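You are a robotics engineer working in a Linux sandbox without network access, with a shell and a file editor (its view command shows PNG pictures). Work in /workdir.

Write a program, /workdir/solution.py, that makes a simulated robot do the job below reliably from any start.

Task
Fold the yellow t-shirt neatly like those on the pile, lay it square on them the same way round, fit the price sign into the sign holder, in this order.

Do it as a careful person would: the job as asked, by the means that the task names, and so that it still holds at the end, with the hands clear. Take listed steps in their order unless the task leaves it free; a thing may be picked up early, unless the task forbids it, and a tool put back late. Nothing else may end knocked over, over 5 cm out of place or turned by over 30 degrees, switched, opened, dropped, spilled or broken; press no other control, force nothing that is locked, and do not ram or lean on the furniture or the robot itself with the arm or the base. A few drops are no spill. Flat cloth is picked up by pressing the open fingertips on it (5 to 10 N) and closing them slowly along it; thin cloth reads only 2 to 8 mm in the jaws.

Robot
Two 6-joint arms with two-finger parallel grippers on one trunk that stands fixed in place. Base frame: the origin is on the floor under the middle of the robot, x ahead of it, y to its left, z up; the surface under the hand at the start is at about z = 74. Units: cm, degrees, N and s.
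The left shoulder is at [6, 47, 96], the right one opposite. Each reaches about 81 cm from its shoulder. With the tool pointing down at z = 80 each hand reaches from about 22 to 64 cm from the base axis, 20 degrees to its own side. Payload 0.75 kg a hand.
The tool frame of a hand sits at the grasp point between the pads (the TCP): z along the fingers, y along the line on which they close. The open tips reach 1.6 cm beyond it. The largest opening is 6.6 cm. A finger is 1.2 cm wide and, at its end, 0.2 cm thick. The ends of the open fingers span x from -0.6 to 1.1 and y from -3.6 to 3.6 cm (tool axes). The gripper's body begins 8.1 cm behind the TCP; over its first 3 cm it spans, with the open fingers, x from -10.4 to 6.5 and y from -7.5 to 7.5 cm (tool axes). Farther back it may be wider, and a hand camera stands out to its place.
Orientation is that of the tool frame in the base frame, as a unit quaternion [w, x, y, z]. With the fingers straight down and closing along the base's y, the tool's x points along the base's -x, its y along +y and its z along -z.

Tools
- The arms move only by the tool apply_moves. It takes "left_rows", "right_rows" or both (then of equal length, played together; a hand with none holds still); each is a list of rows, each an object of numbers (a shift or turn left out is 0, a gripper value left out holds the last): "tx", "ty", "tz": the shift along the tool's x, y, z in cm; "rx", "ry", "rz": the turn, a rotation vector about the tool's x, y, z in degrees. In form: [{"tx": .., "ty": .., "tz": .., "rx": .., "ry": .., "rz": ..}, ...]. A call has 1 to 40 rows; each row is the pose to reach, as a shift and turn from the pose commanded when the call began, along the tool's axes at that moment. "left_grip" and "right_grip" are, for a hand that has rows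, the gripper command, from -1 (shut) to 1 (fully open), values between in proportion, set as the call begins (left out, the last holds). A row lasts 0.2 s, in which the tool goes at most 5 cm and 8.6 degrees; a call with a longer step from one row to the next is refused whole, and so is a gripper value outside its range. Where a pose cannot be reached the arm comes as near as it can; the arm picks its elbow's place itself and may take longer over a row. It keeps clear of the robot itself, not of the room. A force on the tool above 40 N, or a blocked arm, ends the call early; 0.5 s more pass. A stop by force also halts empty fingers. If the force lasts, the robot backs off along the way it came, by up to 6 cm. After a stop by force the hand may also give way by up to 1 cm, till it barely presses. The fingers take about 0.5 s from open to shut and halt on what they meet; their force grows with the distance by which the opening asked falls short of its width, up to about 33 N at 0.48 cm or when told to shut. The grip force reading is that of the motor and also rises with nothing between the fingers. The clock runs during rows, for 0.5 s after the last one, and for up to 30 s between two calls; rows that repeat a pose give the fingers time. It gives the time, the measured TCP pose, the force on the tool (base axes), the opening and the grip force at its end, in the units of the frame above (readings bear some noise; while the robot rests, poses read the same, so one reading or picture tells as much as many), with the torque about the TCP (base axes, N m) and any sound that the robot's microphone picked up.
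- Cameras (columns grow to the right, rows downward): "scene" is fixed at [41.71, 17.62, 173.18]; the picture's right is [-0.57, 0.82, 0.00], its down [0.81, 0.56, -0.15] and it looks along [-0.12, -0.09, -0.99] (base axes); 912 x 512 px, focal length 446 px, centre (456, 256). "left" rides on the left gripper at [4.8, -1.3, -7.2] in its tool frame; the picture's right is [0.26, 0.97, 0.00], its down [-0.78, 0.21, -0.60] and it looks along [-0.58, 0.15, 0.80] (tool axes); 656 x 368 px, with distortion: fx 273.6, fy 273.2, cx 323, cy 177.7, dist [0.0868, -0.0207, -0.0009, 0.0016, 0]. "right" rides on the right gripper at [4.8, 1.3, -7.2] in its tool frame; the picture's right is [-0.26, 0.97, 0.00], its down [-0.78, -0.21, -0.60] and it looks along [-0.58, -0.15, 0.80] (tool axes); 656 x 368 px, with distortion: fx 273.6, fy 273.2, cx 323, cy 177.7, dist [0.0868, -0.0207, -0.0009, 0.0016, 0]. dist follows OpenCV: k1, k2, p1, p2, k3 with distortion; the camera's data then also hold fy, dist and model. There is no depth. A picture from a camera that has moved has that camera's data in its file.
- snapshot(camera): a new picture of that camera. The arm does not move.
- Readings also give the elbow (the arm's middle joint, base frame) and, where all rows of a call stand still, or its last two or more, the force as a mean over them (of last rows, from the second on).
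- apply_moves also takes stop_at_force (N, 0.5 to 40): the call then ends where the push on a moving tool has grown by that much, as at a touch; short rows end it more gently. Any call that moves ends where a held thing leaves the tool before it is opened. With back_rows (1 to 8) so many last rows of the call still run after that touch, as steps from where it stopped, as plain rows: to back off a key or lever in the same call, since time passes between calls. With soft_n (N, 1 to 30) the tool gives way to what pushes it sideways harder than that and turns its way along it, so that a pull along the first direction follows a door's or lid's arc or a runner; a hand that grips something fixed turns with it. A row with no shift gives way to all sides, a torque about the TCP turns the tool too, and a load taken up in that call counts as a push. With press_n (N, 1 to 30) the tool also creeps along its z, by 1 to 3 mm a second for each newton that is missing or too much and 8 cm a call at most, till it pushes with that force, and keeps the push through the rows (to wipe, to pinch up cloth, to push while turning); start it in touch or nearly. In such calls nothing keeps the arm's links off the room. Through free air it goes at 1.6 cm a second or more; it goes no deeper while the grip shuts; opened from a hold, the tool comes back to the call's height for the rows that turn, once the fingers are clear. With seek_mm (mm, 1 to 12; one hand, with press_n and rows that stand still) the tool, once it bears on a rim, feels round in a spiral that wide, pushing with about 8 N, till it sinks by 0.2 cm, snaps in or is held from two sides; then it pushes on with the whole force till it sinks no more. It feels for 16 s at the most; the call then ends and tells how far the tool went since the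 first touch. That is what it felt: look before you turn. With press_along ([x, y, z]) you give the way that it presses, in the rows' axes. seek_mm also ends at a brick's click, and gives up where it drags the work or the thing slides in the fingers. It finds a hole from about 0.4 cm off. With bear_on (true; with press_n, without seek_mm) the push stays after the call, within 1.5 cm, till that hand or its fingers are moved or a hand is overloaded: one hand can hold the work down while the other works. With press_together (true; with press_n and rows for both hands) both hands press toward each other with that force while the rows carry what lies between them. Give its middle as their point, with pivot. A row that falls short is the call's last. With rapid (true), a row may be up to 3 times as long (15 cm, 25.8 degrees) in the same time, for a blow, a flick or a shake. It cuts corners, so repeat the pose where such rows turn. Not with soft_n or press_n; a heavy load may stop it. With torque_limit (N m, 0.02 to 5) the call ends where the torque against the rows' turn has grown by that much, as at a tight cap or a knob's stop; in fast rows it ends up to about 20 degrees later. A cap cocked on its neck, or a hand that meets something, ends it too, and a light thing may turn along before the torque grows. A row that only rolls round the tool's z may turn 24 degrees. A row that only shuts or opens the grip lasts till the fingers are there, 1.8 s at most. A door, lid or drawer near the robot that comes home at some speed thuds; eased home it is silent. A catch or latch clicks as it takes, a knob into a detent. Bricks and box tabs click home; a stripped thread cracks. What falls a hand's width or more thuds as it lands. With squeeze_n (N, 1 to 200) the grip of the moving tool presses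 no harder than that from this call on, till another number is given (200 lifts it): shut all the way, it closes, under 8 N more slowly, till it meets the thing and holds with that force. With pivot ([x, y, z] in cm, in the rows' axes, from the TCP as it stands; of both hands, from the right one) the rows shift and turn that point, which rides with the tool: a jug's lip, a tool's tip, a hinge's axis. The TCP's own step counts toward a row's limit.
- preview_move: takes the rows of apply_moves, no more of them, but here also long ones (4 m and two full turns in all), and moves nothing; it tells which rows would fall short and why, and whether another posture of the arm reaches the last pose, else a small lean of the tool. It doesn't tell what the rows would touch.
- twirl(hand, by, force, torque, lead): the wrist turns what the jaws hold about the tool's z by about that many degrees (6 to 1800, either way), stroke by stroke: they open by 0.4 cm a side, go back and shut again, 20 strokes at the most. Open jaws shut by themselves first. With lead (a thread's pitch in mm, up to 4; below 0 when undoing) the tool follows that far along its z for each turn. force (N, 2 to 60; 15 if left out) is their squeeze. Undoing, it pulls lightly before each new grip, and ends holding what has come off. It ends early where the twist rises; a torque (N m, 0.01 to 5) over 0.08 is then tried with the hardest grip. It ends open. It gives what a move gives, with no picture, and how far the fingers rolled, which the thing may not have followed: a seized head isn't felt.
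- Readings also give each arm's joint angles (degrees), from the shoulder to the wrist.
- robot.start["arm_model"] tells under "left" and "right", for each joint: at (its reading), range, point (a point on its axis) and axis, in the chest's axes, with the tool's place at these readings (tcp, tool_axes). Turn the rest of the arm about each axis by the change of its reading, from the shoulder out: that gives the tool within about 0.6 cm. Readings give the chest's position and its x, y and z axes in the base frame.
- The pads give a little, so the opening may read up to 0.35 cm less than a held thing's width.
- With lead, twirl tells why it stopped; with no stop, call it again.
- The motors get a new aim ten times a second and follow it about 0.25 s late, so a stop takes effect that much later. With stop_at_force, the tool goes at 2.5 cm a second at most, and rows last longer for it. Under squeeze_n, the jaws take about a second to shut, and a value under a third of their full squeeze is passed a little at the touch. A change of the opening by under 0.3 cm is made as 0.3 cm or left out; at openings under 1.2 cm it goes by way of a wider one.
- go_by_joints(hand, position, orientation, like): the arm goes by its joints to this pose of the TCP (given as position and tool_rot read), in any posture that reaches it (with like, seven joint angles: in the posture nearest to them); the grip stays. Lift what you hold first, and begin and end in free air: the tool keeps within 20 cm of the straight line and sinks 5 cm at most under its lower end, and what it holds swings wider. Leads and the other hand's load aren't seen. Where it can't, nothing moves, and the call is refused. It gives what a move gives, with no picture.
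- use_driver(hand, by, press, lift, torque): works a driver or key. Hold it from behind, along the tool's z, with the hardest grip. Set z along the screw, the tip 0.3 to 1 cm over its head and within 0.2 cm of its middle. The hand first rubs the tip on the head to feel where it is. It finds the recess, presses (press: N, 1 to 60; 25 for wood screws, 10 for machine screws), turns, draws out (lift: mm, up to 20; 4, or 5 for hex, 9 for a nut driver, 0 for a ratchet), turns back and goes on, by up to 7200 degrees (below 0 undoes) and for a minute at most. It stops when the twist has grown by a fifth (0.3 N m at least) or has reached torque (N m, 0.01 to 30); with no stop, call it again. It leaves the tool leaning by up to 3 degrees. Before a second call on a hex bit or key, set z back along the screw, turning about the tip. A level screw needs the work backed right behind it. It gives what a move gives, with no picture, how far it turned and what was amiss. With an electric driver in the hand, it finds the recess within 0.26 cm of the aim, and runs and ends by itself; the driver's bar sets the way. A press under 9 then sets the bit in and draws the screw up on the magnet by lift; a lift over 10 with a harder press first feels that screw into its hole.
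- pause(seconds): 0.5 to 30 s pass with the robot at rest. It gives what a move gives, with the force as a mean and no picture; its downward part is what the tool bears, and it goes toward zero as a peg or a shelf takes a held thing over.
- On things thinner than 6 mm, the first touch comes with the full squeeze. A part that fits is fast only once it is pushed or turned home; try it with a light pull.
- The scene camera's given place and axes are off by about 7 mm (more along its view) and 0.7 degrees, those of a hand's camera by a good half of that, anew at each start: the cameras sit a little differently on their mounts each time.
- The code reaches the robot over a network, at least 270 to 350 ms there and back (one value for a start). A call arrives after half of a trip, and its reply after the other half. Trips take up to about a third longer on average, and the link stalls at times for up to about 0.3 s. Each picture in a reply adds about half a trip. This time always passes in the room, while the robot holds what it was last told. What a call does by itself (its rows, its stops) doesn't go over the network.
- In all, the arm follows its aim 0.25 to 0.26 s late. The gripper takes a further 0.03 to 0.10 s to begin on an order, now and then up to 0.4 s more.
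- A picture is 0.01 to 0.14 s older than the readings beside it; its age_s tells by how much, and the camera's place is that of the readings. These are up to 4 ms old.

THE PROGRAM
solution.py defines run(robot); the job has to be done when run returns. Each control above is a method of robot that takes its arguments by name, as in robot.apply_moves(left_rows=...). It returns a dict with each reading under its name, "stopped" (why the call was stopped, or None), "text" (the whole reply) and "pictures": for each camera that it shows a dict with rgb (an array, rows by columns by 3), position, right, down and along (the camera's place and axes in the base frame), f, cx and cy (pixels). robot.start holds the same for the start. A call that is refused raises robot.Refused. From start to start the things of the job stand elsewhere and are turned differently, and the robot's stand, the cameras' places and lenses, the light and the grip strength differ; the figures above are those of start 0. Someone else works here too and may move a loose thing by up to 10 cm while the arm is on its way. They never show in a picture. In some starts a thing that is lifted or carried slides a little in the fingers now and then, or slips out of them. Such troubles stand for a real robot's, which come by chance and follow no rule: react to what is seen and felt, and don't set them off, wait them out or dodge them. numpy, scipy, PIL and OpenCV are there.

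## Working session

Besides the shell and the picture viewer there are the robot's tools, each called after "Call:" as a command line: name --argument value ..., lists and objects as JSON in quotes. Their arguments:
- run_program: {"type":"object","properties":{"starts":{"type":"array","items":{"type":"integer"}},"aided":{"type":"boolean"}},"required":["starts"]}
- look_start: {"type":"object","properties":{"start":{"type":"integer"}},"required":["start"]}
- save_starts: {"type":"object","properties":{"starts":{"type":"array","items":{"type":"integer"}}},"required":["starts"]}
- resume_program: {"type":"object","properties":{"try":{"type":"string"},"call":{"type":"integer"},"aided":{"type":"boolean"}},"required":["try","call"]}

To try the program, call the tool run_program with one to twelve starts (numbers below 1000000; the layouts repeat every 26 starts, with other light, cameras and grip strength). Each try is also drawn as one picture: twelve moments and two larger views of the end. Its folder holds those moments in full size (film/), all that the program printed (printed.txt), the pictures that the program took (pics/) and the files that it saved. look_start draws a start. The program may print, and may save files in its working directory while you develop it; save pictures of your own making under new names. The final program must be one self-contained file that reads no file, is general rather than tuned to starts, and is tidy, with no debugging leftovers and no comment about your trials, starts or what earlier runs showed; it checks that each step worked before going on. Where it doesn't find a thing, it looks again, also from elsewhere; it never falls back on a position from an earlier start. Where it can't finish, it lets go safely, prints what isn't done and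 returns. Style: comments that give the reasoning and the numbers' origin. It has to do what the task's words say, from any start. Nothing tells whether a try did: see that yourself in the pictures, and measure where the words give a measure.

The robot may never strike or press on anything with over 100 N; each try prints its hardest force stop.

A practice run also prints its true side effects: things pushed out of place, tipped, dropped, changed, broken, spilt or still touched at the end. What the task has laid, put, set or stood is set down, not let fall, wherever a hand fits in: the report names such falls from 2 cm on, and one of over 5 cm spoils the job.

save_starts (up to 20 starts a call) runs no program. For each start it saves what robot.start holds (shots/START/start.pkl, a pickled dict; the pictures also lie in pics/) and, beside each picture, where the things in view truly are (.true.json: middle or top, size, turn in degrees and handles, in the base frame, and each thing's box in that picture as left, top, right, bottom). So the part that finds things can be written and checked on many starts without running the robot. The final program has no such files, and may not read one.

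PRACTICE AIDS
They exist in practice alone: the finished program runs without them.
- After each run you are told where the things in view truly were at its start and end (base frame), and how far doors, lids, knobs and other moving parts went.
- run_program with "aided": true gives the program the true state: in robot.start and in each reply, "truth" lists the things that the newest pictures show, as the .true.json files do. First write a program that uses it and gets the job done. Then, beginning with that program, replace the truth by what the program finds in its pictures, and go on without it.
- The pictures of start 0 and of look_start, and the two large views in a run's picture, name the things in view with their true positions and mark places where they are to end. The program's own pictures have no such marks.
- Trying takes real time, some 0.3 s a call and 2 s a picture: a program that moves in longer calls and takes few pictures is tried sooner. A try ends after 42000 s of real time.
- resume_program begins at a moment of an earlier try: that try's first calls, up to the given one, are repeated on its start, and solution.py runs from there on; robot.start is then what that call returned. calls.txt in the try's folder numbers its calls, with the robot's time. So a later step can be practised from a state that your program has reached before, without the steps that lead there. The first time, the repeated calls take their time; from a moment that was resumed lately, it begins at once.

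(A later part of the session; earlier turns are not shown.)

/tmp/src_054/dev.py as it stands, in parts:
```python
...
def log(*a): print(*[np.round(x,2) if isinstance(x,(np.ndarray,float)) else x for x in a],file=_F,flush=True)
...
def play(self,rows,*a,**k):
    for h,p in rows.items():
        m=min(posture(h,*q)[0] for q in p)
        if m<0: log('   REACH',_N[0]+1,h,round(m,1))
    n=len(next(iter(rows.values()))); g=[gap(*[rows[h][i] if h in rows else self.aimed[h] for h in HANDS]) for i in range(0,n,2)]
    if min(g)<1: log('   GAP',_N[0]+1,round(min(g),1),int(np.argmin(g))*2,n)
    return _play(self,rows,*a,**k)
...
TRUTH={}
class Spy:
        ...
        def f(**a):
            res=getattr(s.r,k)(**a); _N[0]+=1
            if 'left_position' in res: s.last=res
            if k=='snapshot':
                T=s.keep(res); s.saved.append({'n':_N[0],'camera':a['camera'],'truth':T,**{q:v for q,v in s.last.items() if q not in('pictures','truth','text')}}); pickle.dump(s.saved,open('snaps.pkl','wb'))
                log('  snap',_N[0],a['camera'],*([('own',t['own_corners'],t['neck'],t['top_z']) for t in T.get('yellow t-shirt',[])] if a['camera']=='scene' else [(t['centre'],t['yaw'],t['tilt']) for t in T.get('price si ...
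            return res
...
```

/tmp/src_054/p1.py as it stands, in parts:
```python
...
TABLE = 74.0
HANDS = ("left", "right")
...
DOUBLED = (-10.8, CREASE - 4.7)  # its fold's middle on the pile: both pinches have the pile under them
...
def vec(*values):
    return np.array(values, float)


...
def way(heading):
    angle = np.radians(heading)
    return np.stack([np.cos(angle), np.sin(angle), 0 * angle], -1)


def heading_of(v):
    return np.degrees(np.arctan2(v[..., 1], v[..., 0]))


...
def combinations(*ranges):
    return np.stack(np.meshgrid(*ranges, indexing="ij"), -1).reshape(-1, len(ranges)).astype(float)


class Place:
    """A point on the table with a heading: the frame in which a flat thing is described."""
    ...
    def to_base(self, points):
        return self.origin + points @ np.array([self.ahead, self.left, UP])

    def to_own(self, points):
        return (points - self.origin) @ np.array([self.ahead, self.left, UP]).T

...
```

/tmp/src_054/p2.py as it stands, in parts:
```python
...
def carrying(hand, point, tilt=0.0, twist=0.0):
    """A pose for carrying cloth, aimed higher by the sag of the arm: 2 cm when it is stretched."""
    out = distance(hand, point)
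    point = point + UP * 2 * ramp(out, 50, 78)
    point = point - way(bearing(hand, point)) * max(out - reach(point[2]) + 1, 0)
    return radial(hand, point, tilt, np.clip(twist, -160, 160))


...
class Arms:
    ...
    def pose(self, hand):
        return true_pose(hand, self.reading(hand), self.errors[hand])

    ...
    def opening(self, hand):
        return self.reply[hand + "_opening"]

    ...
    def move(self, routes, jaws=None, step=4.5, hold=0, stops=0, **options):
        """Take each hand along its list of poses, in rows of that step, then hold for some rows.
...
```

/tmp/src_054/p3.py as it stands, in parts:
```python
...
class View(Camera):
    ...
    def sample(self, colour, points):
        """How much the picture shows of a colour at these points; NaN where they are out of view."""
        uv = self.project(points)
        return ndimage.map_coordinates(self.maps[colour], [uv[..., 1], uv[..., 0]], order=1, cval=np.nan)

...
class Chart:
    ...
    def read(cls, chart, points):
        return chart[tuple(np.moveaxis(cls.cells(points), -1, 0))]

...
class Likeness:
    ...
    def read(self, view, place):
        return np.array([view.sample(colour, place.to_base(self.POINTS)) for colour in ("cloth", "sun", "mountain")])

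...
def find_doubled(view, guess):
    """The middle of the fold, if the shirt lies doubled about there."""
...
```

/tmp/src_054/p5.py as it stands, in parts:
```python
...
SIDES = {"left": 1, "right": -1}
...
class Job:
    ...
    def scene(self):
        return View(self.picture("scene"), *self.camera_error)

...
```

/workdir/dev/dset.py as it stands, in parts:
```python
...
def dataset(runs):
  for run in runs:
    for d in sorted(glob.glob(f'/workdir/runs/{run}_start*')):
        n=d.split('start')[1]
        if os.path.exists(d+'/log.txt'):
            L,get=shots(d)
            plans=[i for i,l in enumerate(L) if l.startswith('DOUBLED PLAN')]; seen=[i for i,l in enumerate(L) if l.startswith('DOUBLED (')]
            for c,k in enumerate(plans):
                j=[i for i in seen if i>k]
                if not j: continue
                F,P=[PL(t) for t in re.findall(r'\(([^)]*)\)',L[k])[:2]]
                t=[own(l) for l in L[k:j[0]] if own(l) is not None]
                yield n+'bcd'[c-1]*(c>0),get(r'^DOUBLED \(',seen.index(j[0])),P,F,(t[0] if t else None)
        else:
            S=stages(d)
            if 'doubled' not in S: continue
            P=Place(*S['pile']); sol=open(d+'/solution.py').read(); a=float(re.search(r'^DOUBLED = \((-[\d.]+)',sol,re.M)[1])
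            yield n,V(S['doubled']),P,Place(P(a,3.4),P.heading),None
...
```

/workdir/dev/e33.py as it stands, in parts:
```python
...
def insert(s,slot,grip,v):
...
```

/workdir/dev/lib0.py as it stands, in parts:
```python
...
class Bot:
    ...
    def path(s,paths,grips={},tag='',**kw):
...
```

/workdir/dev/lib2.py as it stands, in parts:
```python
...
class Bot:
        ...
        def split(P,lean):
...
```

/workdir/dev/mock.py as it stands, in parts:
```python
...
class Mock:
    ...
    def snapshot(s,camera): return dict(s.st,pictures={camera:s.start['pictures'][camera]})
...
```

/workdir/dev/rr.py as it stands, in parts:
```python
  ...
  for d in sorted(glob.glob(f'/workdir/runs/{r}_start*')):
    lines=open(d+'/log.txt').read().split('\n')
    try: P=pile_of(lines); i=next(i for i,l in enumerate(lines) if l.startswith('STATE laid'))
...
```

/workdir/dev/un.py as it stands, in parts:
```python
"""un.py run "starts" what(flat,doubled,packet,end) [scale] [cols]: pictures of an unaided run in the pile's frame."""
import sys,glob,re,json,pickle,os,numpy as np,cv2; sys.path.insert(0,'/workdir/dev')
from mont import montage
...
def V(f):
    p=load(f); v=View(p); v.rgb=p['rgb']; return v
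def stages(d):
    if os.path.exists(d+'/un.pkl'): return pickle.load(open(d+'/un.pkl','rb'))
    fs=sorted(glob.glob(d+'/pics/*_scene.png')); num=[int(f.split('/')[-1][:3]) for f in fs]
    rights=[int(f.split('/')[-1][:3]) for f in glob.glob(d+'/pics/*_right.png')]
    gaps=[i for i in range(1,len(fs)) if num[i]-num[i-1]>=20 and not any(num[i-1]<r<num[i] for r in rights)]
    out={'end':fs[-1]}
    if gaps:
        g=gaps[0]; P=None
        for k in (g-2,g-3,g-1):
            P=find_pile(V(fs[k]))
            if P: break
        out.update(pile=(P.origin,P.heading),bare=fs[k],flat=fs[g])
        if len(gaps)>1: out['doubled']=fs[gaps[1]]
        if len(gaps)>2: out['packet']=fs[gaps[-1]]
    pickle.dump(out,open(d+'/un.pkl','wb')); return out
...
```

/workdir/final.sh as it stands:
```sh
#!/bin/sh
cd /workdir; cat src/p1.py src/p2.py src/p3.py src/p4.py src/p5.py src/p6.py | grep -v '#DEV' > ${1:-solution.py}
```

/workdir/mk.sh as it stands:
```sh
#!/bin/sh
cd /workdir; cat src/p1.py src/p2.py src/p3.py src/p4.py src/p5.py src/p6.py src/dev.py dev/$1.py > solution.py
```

View /workdir/view/a.jpg

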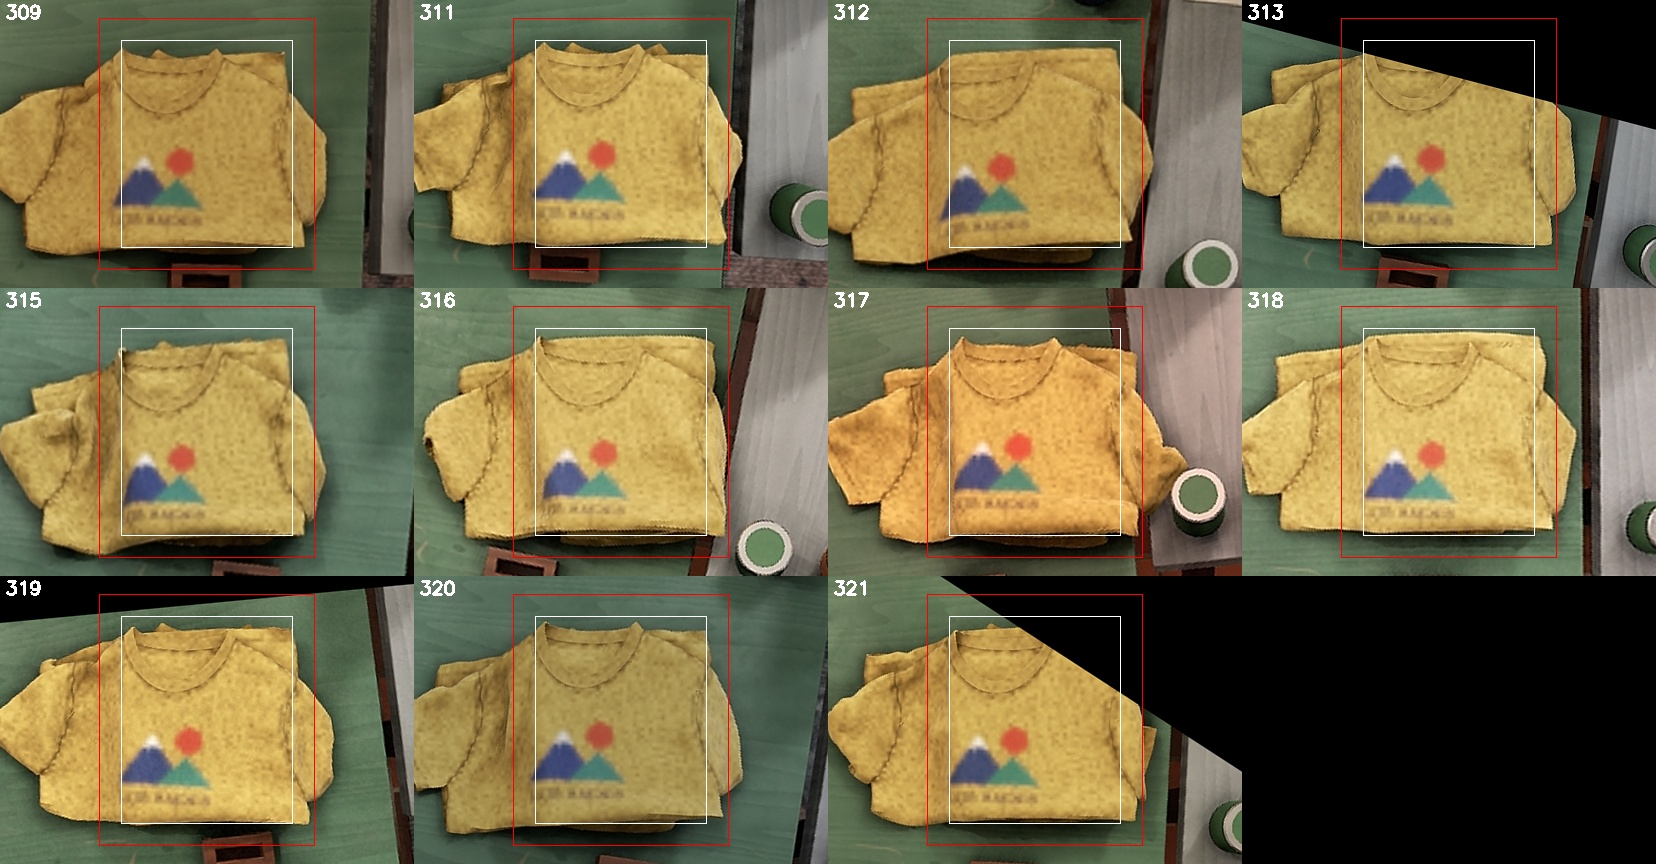

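```bash
cd /workdir && cat > dev/hc.py <<'E'
import sys; sys.path.insert(0,'/workdir/dev')
from un import *
def meas(a,b,fold):
    out=[]
    for U,W in (((14,25),(9,20)),((2,20),(19,30)),((14,25),(9,17.5))):
        c=fold.to_base(combinations(np.arange(*U,0.25),np.arange(*W,0.25),[TABLE])); c=c[a.sample('cloth',c)>0.5]
        out+= [len(c)/16,np.sum(b.sample('table',c)>0.5)/16]
    return np.round(out,1)
for d in sorted(glob.glob('/workdir/runs/054_start*'))+sorted(glob.glob('/workdir/runs/049_start*')):
    S=stages(d)
    if 'packet' not in S: continue
    fs=sorted(glob.glob(d+'/pics/*_scene.png')); i,j=fs.index(S['doubled']),fs.index(S['packet']); P=Place(*S['pile'])
    g=Place(P(*DOUBLED),P.heading); fold=find_doubled(V(fs[i]),g) or g
    if '054' in d:
        for k in range(i+3,j,2): print(d[-12:],meas(V(fs[k]),V(fs[k+1]),fold))
    else: print(d[-12:],meas(V(fs[i]),V(fs[j-1]),fold))
for d in sorted(glob.glob('/workdir/runs/053_start*'))+sorted(glob.glob('/workdir/runs/050_start*')):
    L=open(d+'/log.txt').read().split('\n'); sn=[]; fold=None
    for l in L:
        if l.startswith('  snap') and 'scene' in l: sn.append(int(l.split()[1]))
        if l.startswith('DOUBLED ('): dn=sn[-1]; m=re.findall(r'\(([-\d.]+) ([-\d.]+) h([-\d.]+)\)',l)[1]; g=Place(vec(float(m[0]),float(m[1]),0),float(m[2]))
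        if l.startswith('HEM'):
            fs=sorted(glob.glob(d+'/pics/*_scene.png'))[1:]; f=lambda n:V(fs[sn.index(n)])
            fold=find_doubled(f(dn),g) or g
            print(d[-12:],meas(f(sn[-2] if '053' in d else dn),f(sn[-1]),fold),l[:24])
E
./mk.sh e31; python3 dev/hc.py; ./final.sh
```

```text
054_start309 [32.1  0.2 10.9  2.6 31.2  0.2]
054_start309 [32.7  0.6  7.3  2.2 31.8  0.6]
054_start311 [26.5  1.8  9.8  7.5 26.5  1.8]
054_start312 [48.3 12.1 13.1 10.7 46.9 12.1]
054_start313 [34.9  3.7  7.2  2.2 34.9  3.7]
054_start315 [47.6  6.1  0.   0.  45.8  5.1]
054_start316 [46.2  4.9  0.   0.  45.7  4.9]
054_start317 [42.   3.4 14.9  4.6 40.5  3.4]
054_start318 [40.5  5.7  1.   1.  40.5  5.7]
054_start319 [30.7  1.9  6.3  3.  30.7  1.9]
054_start320 [30.1  2.3  7.6  4.3 30.1  2.3]
054_start321 [38.2  5.2  0.2  0.2 38.1  5.2]
049_start298 [39.6  9.9  9.1  4.4 39.6  9.9]
049_start299 [45.   7.7  2.1  1.2 45.   7.7]
049_start300 [41.2  6.1  4.6  3.1 41.2  6.1]
049_start301 [48.4  7.9  9.1  6.  47.8  7.5]
049_start302 [44.6 14.5  6.8  6.8 43.2 13.1]
049_start303 [40.   6.2  0.   0.  39.9  6.1]
049_start304 [35.1  8.4  0.3  0.3 35.1  8.4]
049_start305 [22.2  0.  18.6  7.4 21.7  0. ]
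049_start306 [35.2  7.   4.8  2.9 35.2  7. ]
049_start307 [41.6 13.2 11.6  9.1 40.7 12.2]
049_start308 [39.6  8.1  2.1  2.1 39.6  8.1]
049_start310 [37.1 14.8  7.6  6.  36.5 14.2]
053_start210 [35.1  7.8  0.   0.  34.9  7.6] HEM 34.38 8.06 0.38 [-3.
053_start212 [33.   9.8  2.4  2.2 33.   9.8] HEM 30.94 9.88 0.32 [-4.
053_start231 [32.   0.  11.5  7.4 30.2  0. ] HEM 31.06 0.0 0.34 [-3.8
053_start231 [36.   0.   4.   2.  32.6  0. ] HEM 35.19 0.0 0.34 [-3.8
053_start233 [34.2  7.2  0.6  0.2 34.2  7.2] HEM 41.44 7.0 0.34 [-3.8
053_start235 [35.4  5.9  0.8  0.8 35.4  5.9] HEM 37.19 5.75 0.37 [-3.
053_start242 [36.2  6.8  3.   2.3 36.2  6.8] HEM 34.62 6.81 0.29 [-3.
053_start244 [38.3  7.2  2.6  2.6 38.3  7.2] HEM 38.5 7.19 0.41 [-3.6
053_start246 [31.8  8.4  5.2  2.4 31.8  8.4] HEM 31.06 8.69 0.29 [-3.
053_start302 [37.5  5.6  2.4  2.  37.2  5.6] HEM 36.0 5.62 0.3 [-3.95
053_start304 [56.7  5.2  0.1  0.1 54.5  4.2] HEM 55.19 5.06 0.38 [-3.
053_start305 [39.2  5.3  5.1  3.2 39.2  5.3] HEM 38.06 5.06 0.31 [-3.
050_start157 [90.9 19.6  4.8  4.1 89.1 18.9] HEM0 19.69 6.69 0.23 [-1
050_start157 [90.9 27.8  4.8  4.8 89.1 27.1] HEM 19.69 15.44 0.23 [-3
050_start224 [59.1 16.  12.1  9.7 54.2 12. ] HEM0 21.31 2.0 0.39 [-2.
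050_start224 [59.1 20.8 12.1 12.1 54.2 16.2] HEM 21.31 6.62 0.39 [-3.
050_start235 [41.1  7.8  0.   0.  41.1  7.8] HEM0 15.94 1.12 0.35 [-2
050_start235 [41.1 14.5  0.   0.  41.1 14.5] HEM 15.94 6.75 0.35 [-3.
050_start243 [45.3  2.8  3.4  2.1 43.4  2.6] HEM0 21.12 2.12 0.38 [-2
050_start243 [45.3  6.2  3.4  2.8 43.4  5.9] HEM 21.12 5.62 0.38 [-3.
050_start244 [54.5  3.3 21.6  2.4 53.   2.8] HEM0 27.12 0.12 0.29 [-2
050_start244 [54.5  5.7 21.6  8.2 53.   5.5] HEM 27.12 2.5 0.29 [-3.8
050_start253 [51.6 12.   8.6  7.8 49.7 10.1] HEM0 21.5 0.0 0.32 [-2.0
050_start253 [51.6 14.8  8.6  8.4 49.7 13. ] HEM 21.5 2.62 0.32 [-3.7
050_start287 [47.4 10.2  0.   0.  47.4 10.2] HEM0 19.81 4.62 0.37 [-1
050_start287 [47.4 18.9  0.   0.  47.4 18.9] HEM 19.81 11.56 0.37 [-3
050_start302 [66.4 14.2 11.4  6.1 62.5 10.6] HEM0 29.19 0.0 0.27 [-2.
050_start302 [66.4 14.3 11.4  8.  62.5 10.7] HEM 29.19 0.06 0.27 [-3.
050_start302 [66.4 11.8 11.4  9.6 62.5  8.7] HEM0 29.44 0.0 0.33 [-2.
050_start302 [66.4 13.4 11.4 10.6 62.5 10.8] HEM 29.44 3.12 0.33 [-3.
050_start304 [40.6  3.6 18.2  8.8 40.6  3.6] HEM0 17.69 1.56 0.43 [-2
050_start304 [40.6  6.  18.2 13.9 40.6  6. ] HEM 17.69 4.12 0.43 [-3.
050_start305 [40.7  0.7 27.3 11.6 39.4  0.5] HEM0 16.38 0.31 0.41 [-2
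050_start305 [40.7  0.9 27.3 17.3 39.4  0.9] HEM 16.38 0.62 0.41 [-4.
050_start305 [40.7  0.5 27.3 17.4 39.4  0.5] HEM0 16.25 0.0 0.44 [-2.
050_start305 [40.7  0.8 27.3 21.8 39.4  0.8] HEM 16.25 0.5 0.44 [-3.8
050_start310 [53.1 13.8 24.2 17.3 50.  10.6] HEM0 19.0 1.31 0.38 [-2.
050_start310 [53.1 18.5 24.2 22.6 50.  15.4] HEM 19.0 5.5 0.38 [-4.23
```

```bash
cd /workdir && sed -i 's/for U,W in (((14,25),(9,20)),((2,20),(19,30)),((14,25),(9,17.5)))/for U,W in (((14,25),(9,20)),((19,25),(11,20)),((19,25),(12,20)),((18,25),(12,20)))/' dev/hc.py; ./mk.sh e31; python3 dev/hc.py | grep -v HEM0; ./final.sh
```

```text
054_start309 [32.1  0.2  0.   0.   0.   0.   0.6  0. ]
054_start309 [32.7  0.6  0.   0.   0.   0.   1.   0.1]
054_start311 [26.5  1.8  0.   0.   0.   0.   0.   0. ]
054_start312 [48.3 12.1  7.9  7.9  4.6  4.6  6.1  6.1]
054_start313 [34.9  3.7  1.   0.   0.5  0.   3.6  0.6]
054_start315 [47.6  6.1  5.9  3.1  4.   3.1  6.6  4.9]
054_start316 [46.2  4.9  6.4  2.2  4.4  2.2  7.4  4. ]
054_start317 [42.   3.4  4.3  1.8  2.8  1.8  4.9  3.1]
054_start318 [40.5  5.7  7.2  2.1  4.8  2.1  7.2  3.3]
054_start319 [30.7  1.9  0.1  0.   0.   0.   1.2  0.2]
054_start320 [30.1  2.3  0.   0.   0.   0.   1.6  0.4]
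054_start321 [38.2  5.2  4.6  2.1  3.1  2.1  5.6  3.9]
049_start298 [39.6  9.9  5.2  2.9  3.5  2.2  6.2  3.3]
049_start299 [45.   7.7  7.   2.1  5.   2.1  8.   3.3]
049_start300 [41.2  6.1  3.8  0.5  2.6  0.5  6.6  2. ]
049_start301 [48.4  7.9  7.9  2.5  5.9  2.4  9.6  3.9]
049_start302 [44.6 14.5  6.2  4.   4.2  3.1  6.8  4.1]
049_start303 [40.   6.2  5.2  3.5  3.1  3.1  4.6  4.6]
049_start304 [35.1  8.4  3.8  3.8  0.6  0.6  0.9  0.9]
049_start305 [22.2  0.   0.   0.   0.   0.   0.   0. ]
049_start306 [35.2  7.   3.2  1.4  2.4  1.4  5.7  2.4]
049_start307 [41.6 13.2  1.4  1.4  0.9  0.9  4.9  4.1]
049_start308 [39.6  8.1  4.2  1.8  2.4  1.7  5.2  3.4]
049_start310 [37.1 14.8  1.1  1.1  0.6  0.6  3.6  3.4]
053_start210 [35.1  7.8  0.6  0.6  0.   0.   0.   0. ] HEM 34.38 8.06 0.38 [-3.
053_start212 [33.   9.8  3.   3.   0.4  0.4  0.6  0.6] HEM 30.94 9.88 0.32 [-4.
053_start231 [32.   0.   0.   0.   0.   0.   0.1  0. ] HEM 31.06 0.0 0.34 [-3.8
053_start231 [36.   0.   0.   0.   0.   0.   0.2  0. ] HEM 35.19 0.0 0.34 [-3.8
053_start233 [34.2  7.2  0.1  0.   0.   0.   1.9  0.3] HEM 41.44 7.0 0.34 [-3.8
053_start235 [35.4  5.9  3.   0.9  1.8  0.9  4.7  3.2] HEM 37.19 5.75 0.37 [-3.
053_start242 [36.2  6.8  3.4  1.2  2.1  1.2  4.8  2.6] HEM 34.62 6.81 0.29 [-3.
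053_start244 [38.3  7.2  4.2  1.8  2.8  1.8  5.5  3.5] HEM 38.5 7.19 0.41 [-3.6
053_start246 [31.8  8.4  3.6  3.6  0.6  0.6  0.9  0.9] HEM 31.06 8.69 0.29 [-3.
053_start302 [37.5  5.6  4.5  3.4  2.2  2.2  3.5  3.5] HEM 36.0 5.62 0.3 [-3.95
053_start304 [56.7  5.2  9.8  1.6  7.3  1.6 11.6  2.9] HEM 55.19 5.06 0.38 [-3.
053_start305 [39.2  5.3  1.4  0.   0.8  0.   4.9  1.4] HEM 38.06 5.06 0.31 [-3.
050_start157 [90.9 27.8 37.8 24.6 31.8 24.6 36.8 27.1] HEM 19.69 15.44 0.23 [-3
050_start224 [59.1 20.8 10.1  5.8  7.9  5.5 11.9  8. ] HEM 21.31 6.62 0.39 [-3.
050_start235 [41.1 14.5  6.9  6.8  3.8  3.8  4.6  4.6] HEM 15.94 6.75 0.35 [-3.
050_start243 [45.3  6.2  4.2  1.4  2.9  1.4  6.4  3.6] HEM 21.12 5.62 0.38 [-3.
050_start244 [54.5  5.7  8.2  0.9  6.1  0.9 11.1  2.4] HEM 27.12 2.5 0.29 [-3.8
050_start253 [51.6 14.8  9.1  3.4  6.9  3.2 10.5  4.6] HEM 21.5 2.62 0.32 [-3.7
050_start287 [47.4 18.9 12.4 10.3  8.4  8.4 10.7 10.7] HEM 19.81 11.56 0.37 [-3
050_start302 [66.4 14.3 15.8  4.8 12.1  4.1 15.6  4.9] HEM 29.19 0.06 0.27 [-3.
050_start302 [66.4 13.4 15.8  4.9 12.1  4.9 15.6  6.4] HEM 29.44 3.12 0.33 [-3.
050_start304 [40.6  6.   3.1  0.6  1.8  0.6  4.6  2.2] HEM 17.69 4.12 0.43 [-3.
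050_start305 [40.7  0.9  0.8  0.   0.1  0.   1.6  0.1] HEM 16.38 0.62 0.41 [-4.
050_start305 [40.7  0.8  0.8  0.   0.1  0.   1.6  0.2] HEM 16.25 0.5 0.44 [-3.8
050_start310 [53.1 18.5  5.6  3.   4.2  2.7  9.   5.8] HEM 19.0 5.5 0.38 [-4.23
```

```bash
cd /workdir && cat > solution.py <<'E'
def run(robot):
    print(robot.start["text"][:1500])
    for c in ("scene","left","right"):
        robot.snapshot(camera=c)
    raise SystemExit
E
sed -i '/raise SystemExit/d' solution.py; grep -hE "lost|left the|slip|leaves" runs/04*/log.txt runs/05*/log.txt | cut -c1-330 | sed 's/ e\[[^]]*\]//g; s/ q\[[^]]*\]//g' | grep -v slide_heap | head -30
```

```text
[117 pinch t=232.8 w=2856] r [ 63.4 -13.4  80.2] F[-2 -2  2] o1.3 g0.2 ['stopped in row 1 (right hand): the held thing left the tool; the commanded pose is now the measured one']
[57 pinch t=108.8 w=498] l [42.7 32.4 75.6] F[-2  1  8] o1.18 g3.7 ['stopped in row 1 (left hand): the held thing left the tool; the commanded pose is now the measured one']
[46 pinch t=91.2 w=462] l [43.9 37.3 75.6] F[-2  0  4] o1.08 g2.2 ['stopped in row 1 (left hand): the held thing left the tool; the commanded pose is now the measured one']
[119 pinch t=230.8 w=2077] r [ 56.  -23.9  80.5] F[ 0 -1  4] o1.23 g1.5 ['stopped in row 1 (right hand): the held thing left the tool; the commanded pose is now the measured one']
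[642 let_go t=963.3 w=808] r [43.5 -5.3 81.7] F[-1 -2 -2] o0.0 g24.4 ['stopped in row 3 (right hand): the held thing left the tool; the commanded pose is now the measured one']
[643 let_go t=964.7 w=809] r [43.6 -5.2 81.7] F[-3 -3  0] o0.0 g24.3 ['stopped in row 1 (right hand): the held thing left the tool; the commanded pose is now the measured one']
[115 pinch t=229.7 w=2706] l [ 45.6 -11.8  80.6] F[-2  4  3] o1.08 g1.6 ['stopped in row 1 (left hand): the held thing left the tool; the commanded pose is now the measured one']
[176 pinch t=337.9 w=5037] r [ 63.7 -18.2  79.7] F[ 0 -1  5] o1.16 g4.5 ['stopped in row 1 (right hand): the held thing left the tool; the commanded pose is now the measured one']
[115 pinch t=231.6 w=3876] r [63.4 -9.6 80.7] F[-1 -1  5] o1.27 g2.2 ['stopped in row 1 (right hand): the held thing left the tool; the commanded pose is now the measured one']
[133 pinch t=262.8 w=3482] r [ 59.6 -14.9  80.3] F[-4 -2  4] o1.33 g0.5 ['stopped in row 1 (right hand): the held thing left the tool; the commanded pose is now the measured one']
[227 pinch t=421.2 w=3710] r [65.1 -7.4 80.1] F[-2 -1  4] o1.04 g2.9 ['stopped in row 1 (right hand): the held thing left the tool; the commanded pose is now the measured one']
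[132 pinch t=266.7 w=2898] l [44.  -7.7 80.3] F[-1  3  4] o1.29 g2.6 ['stopped in row 1 (left hand): the held thing left the tool; the commanded pose is now the measured one']
[49 pinch t=101.9 w=577] l [40.5 37.3 75.7] F[-2  0  9] o1.17 g1.2 ['stopped in row 1 (left hand): the held thing left the tool; the commanded pose is now the measured one']
[145 pinch t=273.2 w=2993] r [ 62.1 -16.9  80.7] F[-2 -2  4] o1.26 g0.0 ['stopped in row 1 (right hand): the held thing left the tool; the commanded pose is now the measured one']
[165 pinch t=303.1 w=3433] r [ 61.7 -17.6  80.7] F[ 0 -1  3] o1.28 g0.5 ['stopped in row 1 (right hand): the held thing left the tool; the commanded pose is now the measured one']
[180 pinch t=324.9 w=3723] r [ 61.7 -17.3  80.6] F[-4 -2  6] o1.17 g4.5 ['stopped in row 1 (right hand): the held thing left the tool; the commanded pose is now the measured one']
[138 pinch t=283.2 w=1087] l [48.9 34.6 75.6] F[-2 -1  4] o1.1 g0.8 ['stopped in row 1 (left hand): the held thing left the tool; the commanded pose is now the measured one']
```

Call:
resume_program --try "054_start314" --call 82

```text
start 314: the program ran to its end; ended at 162 s after 3 calls; force stops 0; side effects: fair pile was pushed out of place; fair tee is still touched; picture: runs/055_start314/film.png
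truly, at the start (base frame, cm): yellow t-shirt middle [53.9, 14.6, 77.2], its own corners (two of the hem, then the upper outer ends) [[45.9, 12.1, 74.2], [52.5, 14.8, 74.2], [60.0, 5.0, 74.1], [47.2, 21.2, 74.1]], the middle of its top edge [61.9, 13.2, 74.5], 19% lying open; price sign middle [37.7, -30.6, 76.5], turned -76.0 degrees; sign holder top [33.5, -19.0, 74.6], turned -90.0 degrees; folded yellow t-shirt middle [55.6, -19.7, 77.1], turned -88.0 degrees; folded yellow t-shirt middle [55.5, -19.4, 75.0], turned -91.0 degrees
truly, at the end (base frame, cm): yellow t-shirt middle [41.6, 16.3, 110.7], its own corners (two of the hem, then the upper outer ends) [[42.7, 20.2, 94.3], [39.7, 16.7, 105.0], [20.5, 9.2, 114.4], [63.6, 22.2, 117.4]], the middle of its top edge [44.7, 12.2, 107.4], 24% lying open; price sign middle [37.7, -30.6, 76.5], turned -76.0 degrees; sign holder top [33.5, -19.0, 74.6], turned -90.0 degrees
clock: 160.8
left_position: [62.03, 23.21, 117.04]
left_tool_rot: [0.356, 0.186, 0.913, -0.076]
left_ft_force: [-6.6, 2.1, -3.6]
left_moment: [-0.02, -0.04, -0.04]
left_opening: 0.29
left_grip_force: 33.1
left_joint angles: [22.8, 30.0, 0.0, 34.8, 0.5, 72.5, -0.2]
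left_elbow: [24.6, 39.2, 119.01]
right_position: [20.25, 8.39, 116.53]
right_tool_rot: [0.234, -0.585, 0.755, 0.183]
right_ft_force: [-1.2, -5.2, -5.1]
right_moment: [0.08, 0.0, -0.11]
right_opening: 0.24
right_grip_force: 33.0
right_joint angles: [75.5, 26.5, 0.0, 38.2, 0.3, 80.7, -0.1]
right_elbow: [10.69, -28.89, 120.19]
left joints allow a turn about the tool's z of: [170.0, -170.0]
right joints allow a turn about the tool's z of: [170.0, -170.0]
chest position: [-0.01, -0.02, 96.01]
chest axes: [[1.0, 0.0, 0.0], [0.0, 1.0, 0.0], [0.0, 0.0, 1.0]]
```

```bash
cd /workdir; ./final.sh; ls runs/055_start314/pics runs/055_start314/film; cat src/p4.py
```

```text
runs/055_start314/film:
00_0s.png
01_11s.png
02_24s.png
03_43s.png
04_55s.png
05_69s.png
06_80s.png
07_96s.png
08_114s.png
09_138s.png
10_158s.png
11_162s.png

runs/055_start314/pics:
106_scene.json
106_scene.png
107_left.json
107_left.png
108_right.json
108_right.png


# ---------------------------------------------------------------- planning

RUN_UP = 2.8                    # a push starts this far from the pile, clear of the shirt's edge


def offsets(heading, aheads, lefts):
    """Offsets in a thing's frame as an array that can be added to many origins at once."""
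    points = [way(heading) * ahead + way(heading + 90) * left for ahead in aheads for left in lefts]
    return np.reshape(points, (len(points), -1, 3))


def rotated(points, headings):
    return way(headings) * points[..., :1] + way(headings + 90) * points[..., 1:2]


def follow(pile, contacts, shifts, inertia):
    """The pile's origins and headings at five stages, as a point of it is moved by each shift.

    Moved off its middle it swings round; inertia (cm2) tells how little, as measured.
    """
    headings, stages = np.full(len(shifts), pile.heading), []
    for share in np.linspace(0.2, 1, 5):
        levers = rotated(contacts, headings)
        headings = headings + np.degrees(np.cross(levers, shifts / 5)[:, 2] / (inertia + np.sum(levers ** 2, 1)))
        stages.append((pile.to_base(contacts) + shifts * share - rotated(contacts, headings), headings))
    return stages


class Stroke(NamedTuple):
    """A straight move of one hand that takes the pile along, to that place."""
    hand: str
    start: np.ndarray
    shift: np.ndarray
    heading: float
    pile: Place


class Room:
    """The table and what stands on it: tells where the shirt can be laid and pinched."""
    GRID = np.stack(np.meshgrid(np.arange(20.0, 72), np.arange(-25.0, 52), 0.0, indexing="ij"), -1).reshape(-1, 3)

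    def __init__(self, view, holder, sign, pile):
        self.holder, self.sign, self.pile = holder, sign, pile
        table = table_top(view)
        self.edge = Chart.POINTS[table][:, 0].min()
        self.unseen = ~view.sees(Chart.POINTS + UP * TABLE)
        self.off_table = ~table & ~self.unseen
        cloth = ndimage.binary_dilation(ndimage.binary_fill_holes(Chart.of(view, "cloth", TABLE) > 0.5), iterations=8)
        clutter = table & ~cloth & (Chart.of(view, "table", TABLE) < 0.3) & (self.to_pile(Chart.POINTS) > 2)
        clutter &= (self.to_holder(Chart.POINTS) > 3) & (self.to_sign(Chart.POINTS) > 4)
        clutter = ndimage.binary_opening(clutter, iterations=5)
        self.gaps = ndimage.distance_transform_edt(~clutter) * Chart.STEP if clutter.any() else np.full(table.shape, 99.0)

    def with_things(self, **places):
        room = copy.copy(self)
        vars(room).update(places)
        return room

    def to_pile(self, points):
        return self.pile.outside(points, PILE_LONG, PILE_WIDE)

    def to_holder(self, points):
        return self.holder.outside(points, HOLDER_LONG, HOLDER_WIDE)

    def to_sign(self, points):
        return np.linalg.norm((points - self.sign.origin)[..., :2], axis=-1) - SIGN_WIDE / 2

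    def to_clutter(self, points):
        return Chart.read(self.gaps, points)

    def height(self, points, margin=0.0):
        """The top of whatever is at these points, or within the margin of them."""
        return np.select([self.to_clutter(points) <= margin, self.to_sign(points) < margin,
                          self.to_pile(points) < margin, self.to_holder(points) < margin],
                         [TABLE + 10, TABLE + SIGN_HIGH, PILE_TOP, HOLDER_TOP], TABLE)

    def pinch_room(self, hand, points):
        """The room to spare (cm) for a pinch at these points; below 0 there is none."""
        surface = np.where(self.to_pile(points) < 0, PILE_TOP, TABLE)
        out = distance(hand, points)
        back = (SHOULDER[hand] - points) * vec(1, 1, 0) / out[..., None]
        best = -9.0
        for tilt in (0, 20, 30, 40, 47):
            sin, cos = np.sin(np.radians(tilt)), np.cos(np.radians(tilt))
            z = surface + TIP * cos + 0.5 * sin
            spare = reach(z, tilt) + TIP * sin - out - 1.3
            for behind in (8.1, 11.1):            # the gripper's body, 6.5 cm deep, must clear things
                under = points + back * ((behind + TIP) * sin + 6.5 * cos)
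                spare = np.where(z + behind * cos - 6.5 * sin < self.height(under, 2.5) + 1, -9, spare)
            best = np.maximum(best, spare)
        return np.minimum.reduce([best, np.abs(self.to_pile(points)) - 3.5, self.to_holder(points) - 4.5,
                                  self.to_sign(points) - 8, self.to_clutter(points) - 6,
                                  points[..., 0] - self.edge - 3, out - 24])

    def heap_place(self):
        """Where the heap's right sleeve should be pinched, with the heap to the left of it."""
        body = self.GRID + offsets(0, (-7, 7), (7, 14, 21))
        spare = np.minimum.reduce([self.pinch_room("right", self.GRID), self.pinch_room("left", self.GRID + way(80) * 21),
                                   self.to_pile(self.GRID) - 3.5, self.to_pile(body).min(0),
                                   self.to_holder(body).min(0), body[..., 0].min(0) - self.edge])
        cost = np.linalg.norm(self.GRID - vec(self.edge + 12, 14, 0), axis=1) - 5 * np.minimum(spare, 3)
        return self.GRID[(cost + 30 * Chart.read(self.unseen, body).mean(0)).argmin()]

    def flat_place(self):
        """The cost of the best place for the spread shirt, and that place: the middle of its hem."""
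        right_room = np.minimum(self.pinch_room("right", self.GRID), self.to_pile(self.GRID) - 3.5)
        seams, right_room, options = self.GRID[right_room > -2], right_room[right_room > -2], []
        for heading in range(-75, 21, 5):
            u, v = way(heading), way(heading + 90)
            hem = seams + v * SEAM - u * HALF
            hands = hem + u * SPREAD_FROM[0] + v * SPREAD_FROM[1]
            body = hem + offsets(heading, (0, 7, 14, 22), (-16, -8, 0, 8, 16))
            overhang = self.edge - body[..., 0].min(0)
            spare = np.minimum.reduce([
                right_room, self.pinch_room("left", seams + 2 * SEAM * v), self.to_pile(body).min(0) - 1,
                self.to_holder(body).min(0) - 1, 8 - overhang, hem[:, 0] - self.edge - 3, body[..., 0].min(0) - 22,
                self.to_clutter(hem + offsets(heading, (0, 16, 32), (-20, 0, 20))).min(0) - 2,
                self.to_sign(hands + offsets(heading, (22, 31), (-SLEEVE, -10, 0))).min(0) - 7,
                reach(108) - 1 - distance("right", hands - 3 * u - SLEEVE * v),
                reach(82) - distance("left", hands + 30 * u + SLEEVE * v)])
            cost = (-3 * np.minimum(spare, 2.5) - 10 * np.minimum(spare, 0) + 0.5 * np.maximum(overhang, 0) + 3 * np.maximum(overhang - 3, 0)
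                    + 6 * Chart.read(self.unseen, body).mean(0) + abs(heading) / 30)
            options.append((cost.min(), heading, Place(hem[cost.argmin()], heading)))
        return min(options)[::2]

    def doubled_cost(self):
        """How near the doubled shirt comes to other things as it is laid on the pile."""
        swept = Place(self.pile(*DOUBLED), self.pile.heading).to_base(combinations((-2, 8, 16, 24), range(-24, 25, 4), [0]))
        return 3 * max(3 - self.to_sign(swept).min(), 0) + max(1 - self.to_clutter(swept).min(), 0)

    @staticmethod
    def lay_cost(origins, headings):
        """How ill the hands would reach a pile at these places, to lay the shirt on it."""
        def spare(hand, ahead, left, longest):
            return longest - distance(hand, origins + rotated(vec(ahead, left), headings))

        spares = [spare("left", DOUBLED[0] + TRAIL, DOUBLED[1] + SEAM, reach(101)),
                  spare("right", DOUBLED[0] + TRAIL, DOUBLED[1] - SEAM, reach(104))]
        for hand, along in (("right", LAID), ("left", -LAID)):
            spares += [spare(hand, along, -6.5, reach(83, 55)), spare(hand, along, 9.6, reach(94)), spare(hand, along, -6, reach(115))]
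        # An arm that comes along the crease is in the other hand's way.
        crossing = bearing("right", origins + rotated(vec(6, -CREASE), headings)) - headings
        least = np.minimum.reduce(spares)
        short = np.maximum(-least, 0)
        return np.maximum(1.5 - least, 0) + 4 * short + 2 * short ** 2 + np.maximum(22 - crossing, 0) ** 2 / 20

    def keeps_clear(self, stages):
        """Whether the pile passes these stages without meeting anything or leaving the table."""
        def gaps(origins, headings):
            rim = origins + np.vstack([offsets(headings, np.linspace(-11.4, 11.4, 9), (-9.4, 9.4)),
                                       offsets(headings, (-11.4, 11.4), np.linspace(-7, 7, 7))])
            return np.minimum.reduce([self.to_holder(rim), self.to_sign(rim) - 2, self.to_clutter(rim) - 1]).min(0)

        least = min(0.6, gaps(self.pile.origin, self.pile.heading)[0])
        origins, headings = stages[-1]
        on_table = ~Chart.read(self.off_table, origins + offsets(headings, (-8, 8), (-6, 6))).any(0)
        return on_table & np.all([gaps(*stage) >= least for stage in stages], 0)

    def push_home(self, home):
        """The push on a side of the pile that brings it nearest to its home, or None.

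        The fingers slide along a side with little friction, so pushes are square to it and short.
        """
        normals, asides, lengths = combinations((0, -90, 90), np.arange(-7, 7.1, 1), range(2, 8)).T
        inward, levers = self.pile.heading + normals, way(normals + 90) * asides[:, None]
        starts = self.pile.to_base(levers - way(normals) * vec(PILE_LONG, PILE_WIDE, 0) / 2)
        shifts = way(inward) * lengths[:, None]
        stages = follow(self.pile, levers, shifts, 75)
        origins, headings = stages[-1]
        misses = np.hypot(np.linalg.norm(origins - home.origin, axis=1), wrap(headings - home.heading) / 6)
        free, options = self.keeps_clear(stages), []
        for hand in HANDS:
            # The gripper's body clears the packet if it points at the side to within 35 degrees.
            tool = inward + np.clip(wrap(bearing(hand, starts) - inward), -35, 35)
            behind = starts - RUN_UP * way(inward) - way(tool) * vec(0, 2, 5, 9)[:, None, None]
            good = free & (distance(hand, starts + shifts - 15 * way(tool)) < 57.5) & (np.abs(wrap(tool - bearing(hand, starts))) < 45)
            good &= (self.to_holder(behind[:2]).min(0) > 1.8) & (self.to_sign(behind).min(0) > 5) & (self.to_clutter(behind).min(0) > 6)
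            cost = np.where(good, misses + np.abs(asides) / 10, np.inf)
            k = cost.argmin()
            options.append((cost[k], Stroke(hand, starts[k], shifts[k], tool[k], Place(origins[k], headings[k]))))
        cost, stroke = min(options, key=lambda option: option[0])
        return stroke if cost < np.hypot(*home.gap(self.pile) / vec(1, 6)) - 0.3 else None

    def return_cost(self, home):
        """Grows with the number of pushes that take the pile home from here."""
        room = self
        for count in range(5):
            if home.near(room.pile, *MAY_STAY):
                return 1.2 * count
            stroke = room.push_home(home)
            if stroke is None:
                break
            room = room.with_things(pile=stroke.pile)
        return 8 if home.near(room.pile, 4.2, 25) else 30

    def cost(self, home):
        """How hard the job is with the pile where it stands."""
        return self.lay_cost(self.pile.origin, self.pile.heading) + self.flat_place()[0] + self.doubled_cost() + self.return_cost(home)

    def plan(self, home, drags=2):
        """The cost of the best plan with up to so many drags of the pile, and its first drag or None."""
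        table = combinations(range(-6, 7, 3), (-5, -2.5, 0, 2.5, 5), [0], np.arange(-18, 5, 1.5), np.arange(-21, 19, 1.5), [0])
        contacts, shifts = table[:, :3], table[:, 3:]
        stages, starts = follow(self.pile, contacts, shifts, 144), self.pile.to_base(contacts)
        origins, headings = stages[-1]
        outs = np.array([np.maximum(distance(hand, starts), distance(hand, starts + shifts)) for hand in HANDS])
        away = np.maximum(np.linalg.norm(origins - home.origin, axis=1) / MAY_STAY[0], np.abs(wrap(headings - home.heading)) / MAY_STAY[1])
        # Beyond 72 cm from the shoulder the fingertips slide over the pile without taking it along.
        effort = (2 + 0.2 * np.linalg.norm(shifts, axis=1) + 0.15 * np.linalg.norm(contacts, axis=1) + 1.5 * (away > 0.85)
                  + 8 * np.maximum(outs.min(0) - 71.3, 0) ** 2 + 99 * ~self.keeps_clear(stages))
        costs, strokes, plans = effort + self.lay_cost(origins, headings), [], [(self.cost(home), None)]
        # The full cost is slow to reckon. It is taken for six places well apart, and for more
        # between them only while there is no good plan.
        nearest = np.full(len(costs), np.inf)
        for apart in [3] * 6 + [1.2] * 24:
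            k = np.where(nearest < apart, np.inf, costs).argmin()
            if apart < 3 and min(plan[0] for plan in plans) < max(12, costs[k] + 2):
                break
            hand = HANDS[outs[:, k].argmin()]
            stroke = Stroke(hand, starts[k], shifts[k], bearing(hand, starts[k]), Place(origins[k], headings[k]))
            strokes.append((effort[k], stroke))
            plans.append((effort[k] + self.with_things(pile=stroke.pile).cost(home), stroke))
            nearest = np.minimum(nearest, np.linalg.norm(origins - origins[k], axis=1))
        if drags > 1 and min(plan[0] for plan in plans) > 12:
            plans += [(cost + self.with_things(pile=stroke.pile).plan(home, 1)[0], stroke) for cost, stroke in strokes[:6]]
        return min(plans, key=lambda plan: plan[0])

    def ease(self, pose):
        """The room to spare (cm; 10 degrees count as 1) for the right hand in a pose near the table."""
        point, turn = pose
        spare, bend = posture("right", point, turn)
        body = point + turn.apply(combinations((-10.4, -2, 6.5), (-7.5, 0, 7.5), [-8.1]))
        tops = np.where(self.to_pile(body) < 1, STACK_TOP, self.with_things(sign=self.pile).height(body, 1))
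        twist = wrap(heading_of(turn.apply([0, 1, 0])) - 90 - bearing("right", point))
        wrist = point - HAND * turn.apply(UP)     # it has to keep clear of the shoulder and of the trunk
        return min(spare - 0.5, (bend - 20) / 10, (114 - bend) / 10, (160 - abs(twist)) / 10, (body[:, 2] - tops).min() - 0.5,
                   distance("right", wrist) - 22, np.hypot(wrist[0], wrist[1] / 1.5) - 22)

    def sign_aside(self):
        """A place for the sign that is out of the way: at the table's edge, to the holder's right."""
        return Place(vec(self.edge + 4.5, self.holder.origin[1] - 12, 0), self.holder.heading)
```

View /workdir/runs/055_start314/film.png

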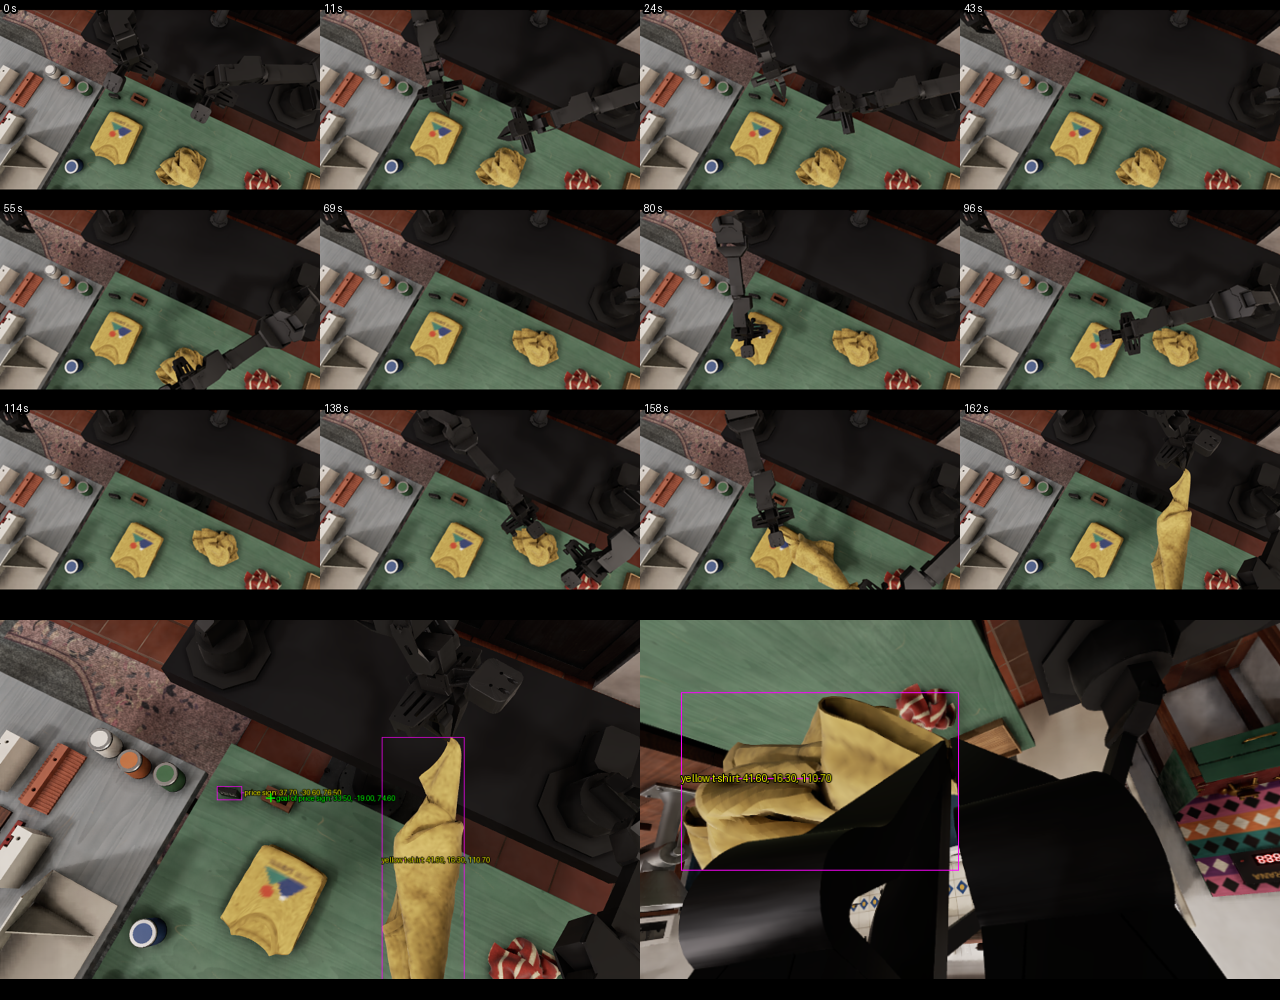

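```bash
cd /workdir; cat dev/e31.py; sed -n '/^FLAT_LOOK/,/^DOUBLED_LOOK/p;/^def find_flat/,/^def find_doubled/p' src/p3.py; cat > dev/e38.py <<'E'
def main(robot):
    j=Job(robot); arms=j.arms
    l,r=arms.pose('left')[0],arms.pose('right')[0]; h=heading_of(l-r)-90
    middle=Place((l+r)/2-12*way(h),h)
    def routes(span,*path):
        return {hand:[carrying(hand,middle(a,span*side,z),15) for a,z in path] for hand,side in SIDES.items()}
    def tell(tag):
        j.scene(); t=TRUTH['yellow t-shirt'][0]
        print(tag,middle.to_own(np.array(t['own_corners'][:2]+[t['neck']])).round(0).tolist(),[arms.opening(h) for h in HANDS],arms.reply['stopped'])
    def shake(span):
        arms.move(routes(span,(12,117)))
        arms.play(routes(span,*[(a,117) for a in (16,18,14,9,6,10,15,18,14,10,7,5,4,3)]),rapid=True)
        arms.move(routes(span,(0,115)),hold=5)
    tell('start')
    for k in range(2): shake(22.3); tell('shake')
    shake(18); tell('slack shake')
    arms.move(routes(18,(12,117)))
    arms.play(routes(18,*[(12,z) for z in (122,122,110,110,122,122,110,110,122,122,110,110,117)]),rapid=True); tell('jerks')
    shake(22.3); tell('shake')
E
./mk.sh e38
```

```text
Job.inspect=lambda s:None
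Job.peek=lambda s:None
def main(robot): _run(robot)
FLAT_LOOK = [Outline("cloth", [(20, 16.1), (0, 15.9), (0, -15.9), (20, -16.1)], TABLE, TABLE + 0.4, closed=False)]
# The print of the doubled shirt on the pile, about the middle of its fold.
DOUBLED_LOOK = print_outlines(NECK, PILE_TOP + 1)
def find_flat(view, guess):
    """The middle of the line for the cross fold, if the shirt lies spread out about there."""
    hem = fit(view, FLAT_LOOK, around(Place(guess(-HALF), guess.heading), 8, 18), (2, 1, 0.5))
    seen, contrast = FLAT_LOOK[0].match(view, hem, 1)
    mountain = blob_near(view, "mountain", TABLE + 1, hem(27, 2.5), 7)
    covered = 1 - np.mean(view.sample("table", hem.to_base(combinations((8, 16, 24, 27), range(-10, 11, 5), [TABLE]))) > 0.5)
    log('FLAT', guess, hem, seen, contrast, covered, None if mountain is None else np.percentile(hem.to_own(mountain)[:, :2], [5, 50], axis=0).ravel())  #DEV
    if seen < 0.5 or contrast < 0.4 or covered < 0.9:
        return None
    if mountain is None:
        # The shoulders, which were not held up, may lie flopped over the print. A shirt that is
        # rolled up hides it too, but is short and lies askew.
        line = Place(hem(HALF), hem.heading)
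        return line if guess.to_own(line.origin)[0] < 5.5 and guess.gap(line)[1] < 14 else None
    # The mountain's foot is 25.5 cm from the hem, unless the hem is tucked under.
    tucked = 25.5 - np.percentile(hem.to_own(mountain)[:, 0], 5)
    return Place(hem(HALF - tucked * (tucked > 1.5)), hem.heading)


def side_seams(view, line):
    """How far the left and the right side seam are from the middle of that line: 16.3 cm, or less
    where they bulge. They are looked at below the sleeves."""
    strips = [line.to_base(combinations((-5, -3.5, -2), side * np.arange(14.85, 16.3, 0.1), [TABLE + 0.3])) for side in (1, -1)]
    return [16.3 - 1.5 * np.mean(view.sample("cloth", strip) < 0.5) for strip in strips]


def find_doubled(view, guess):
```

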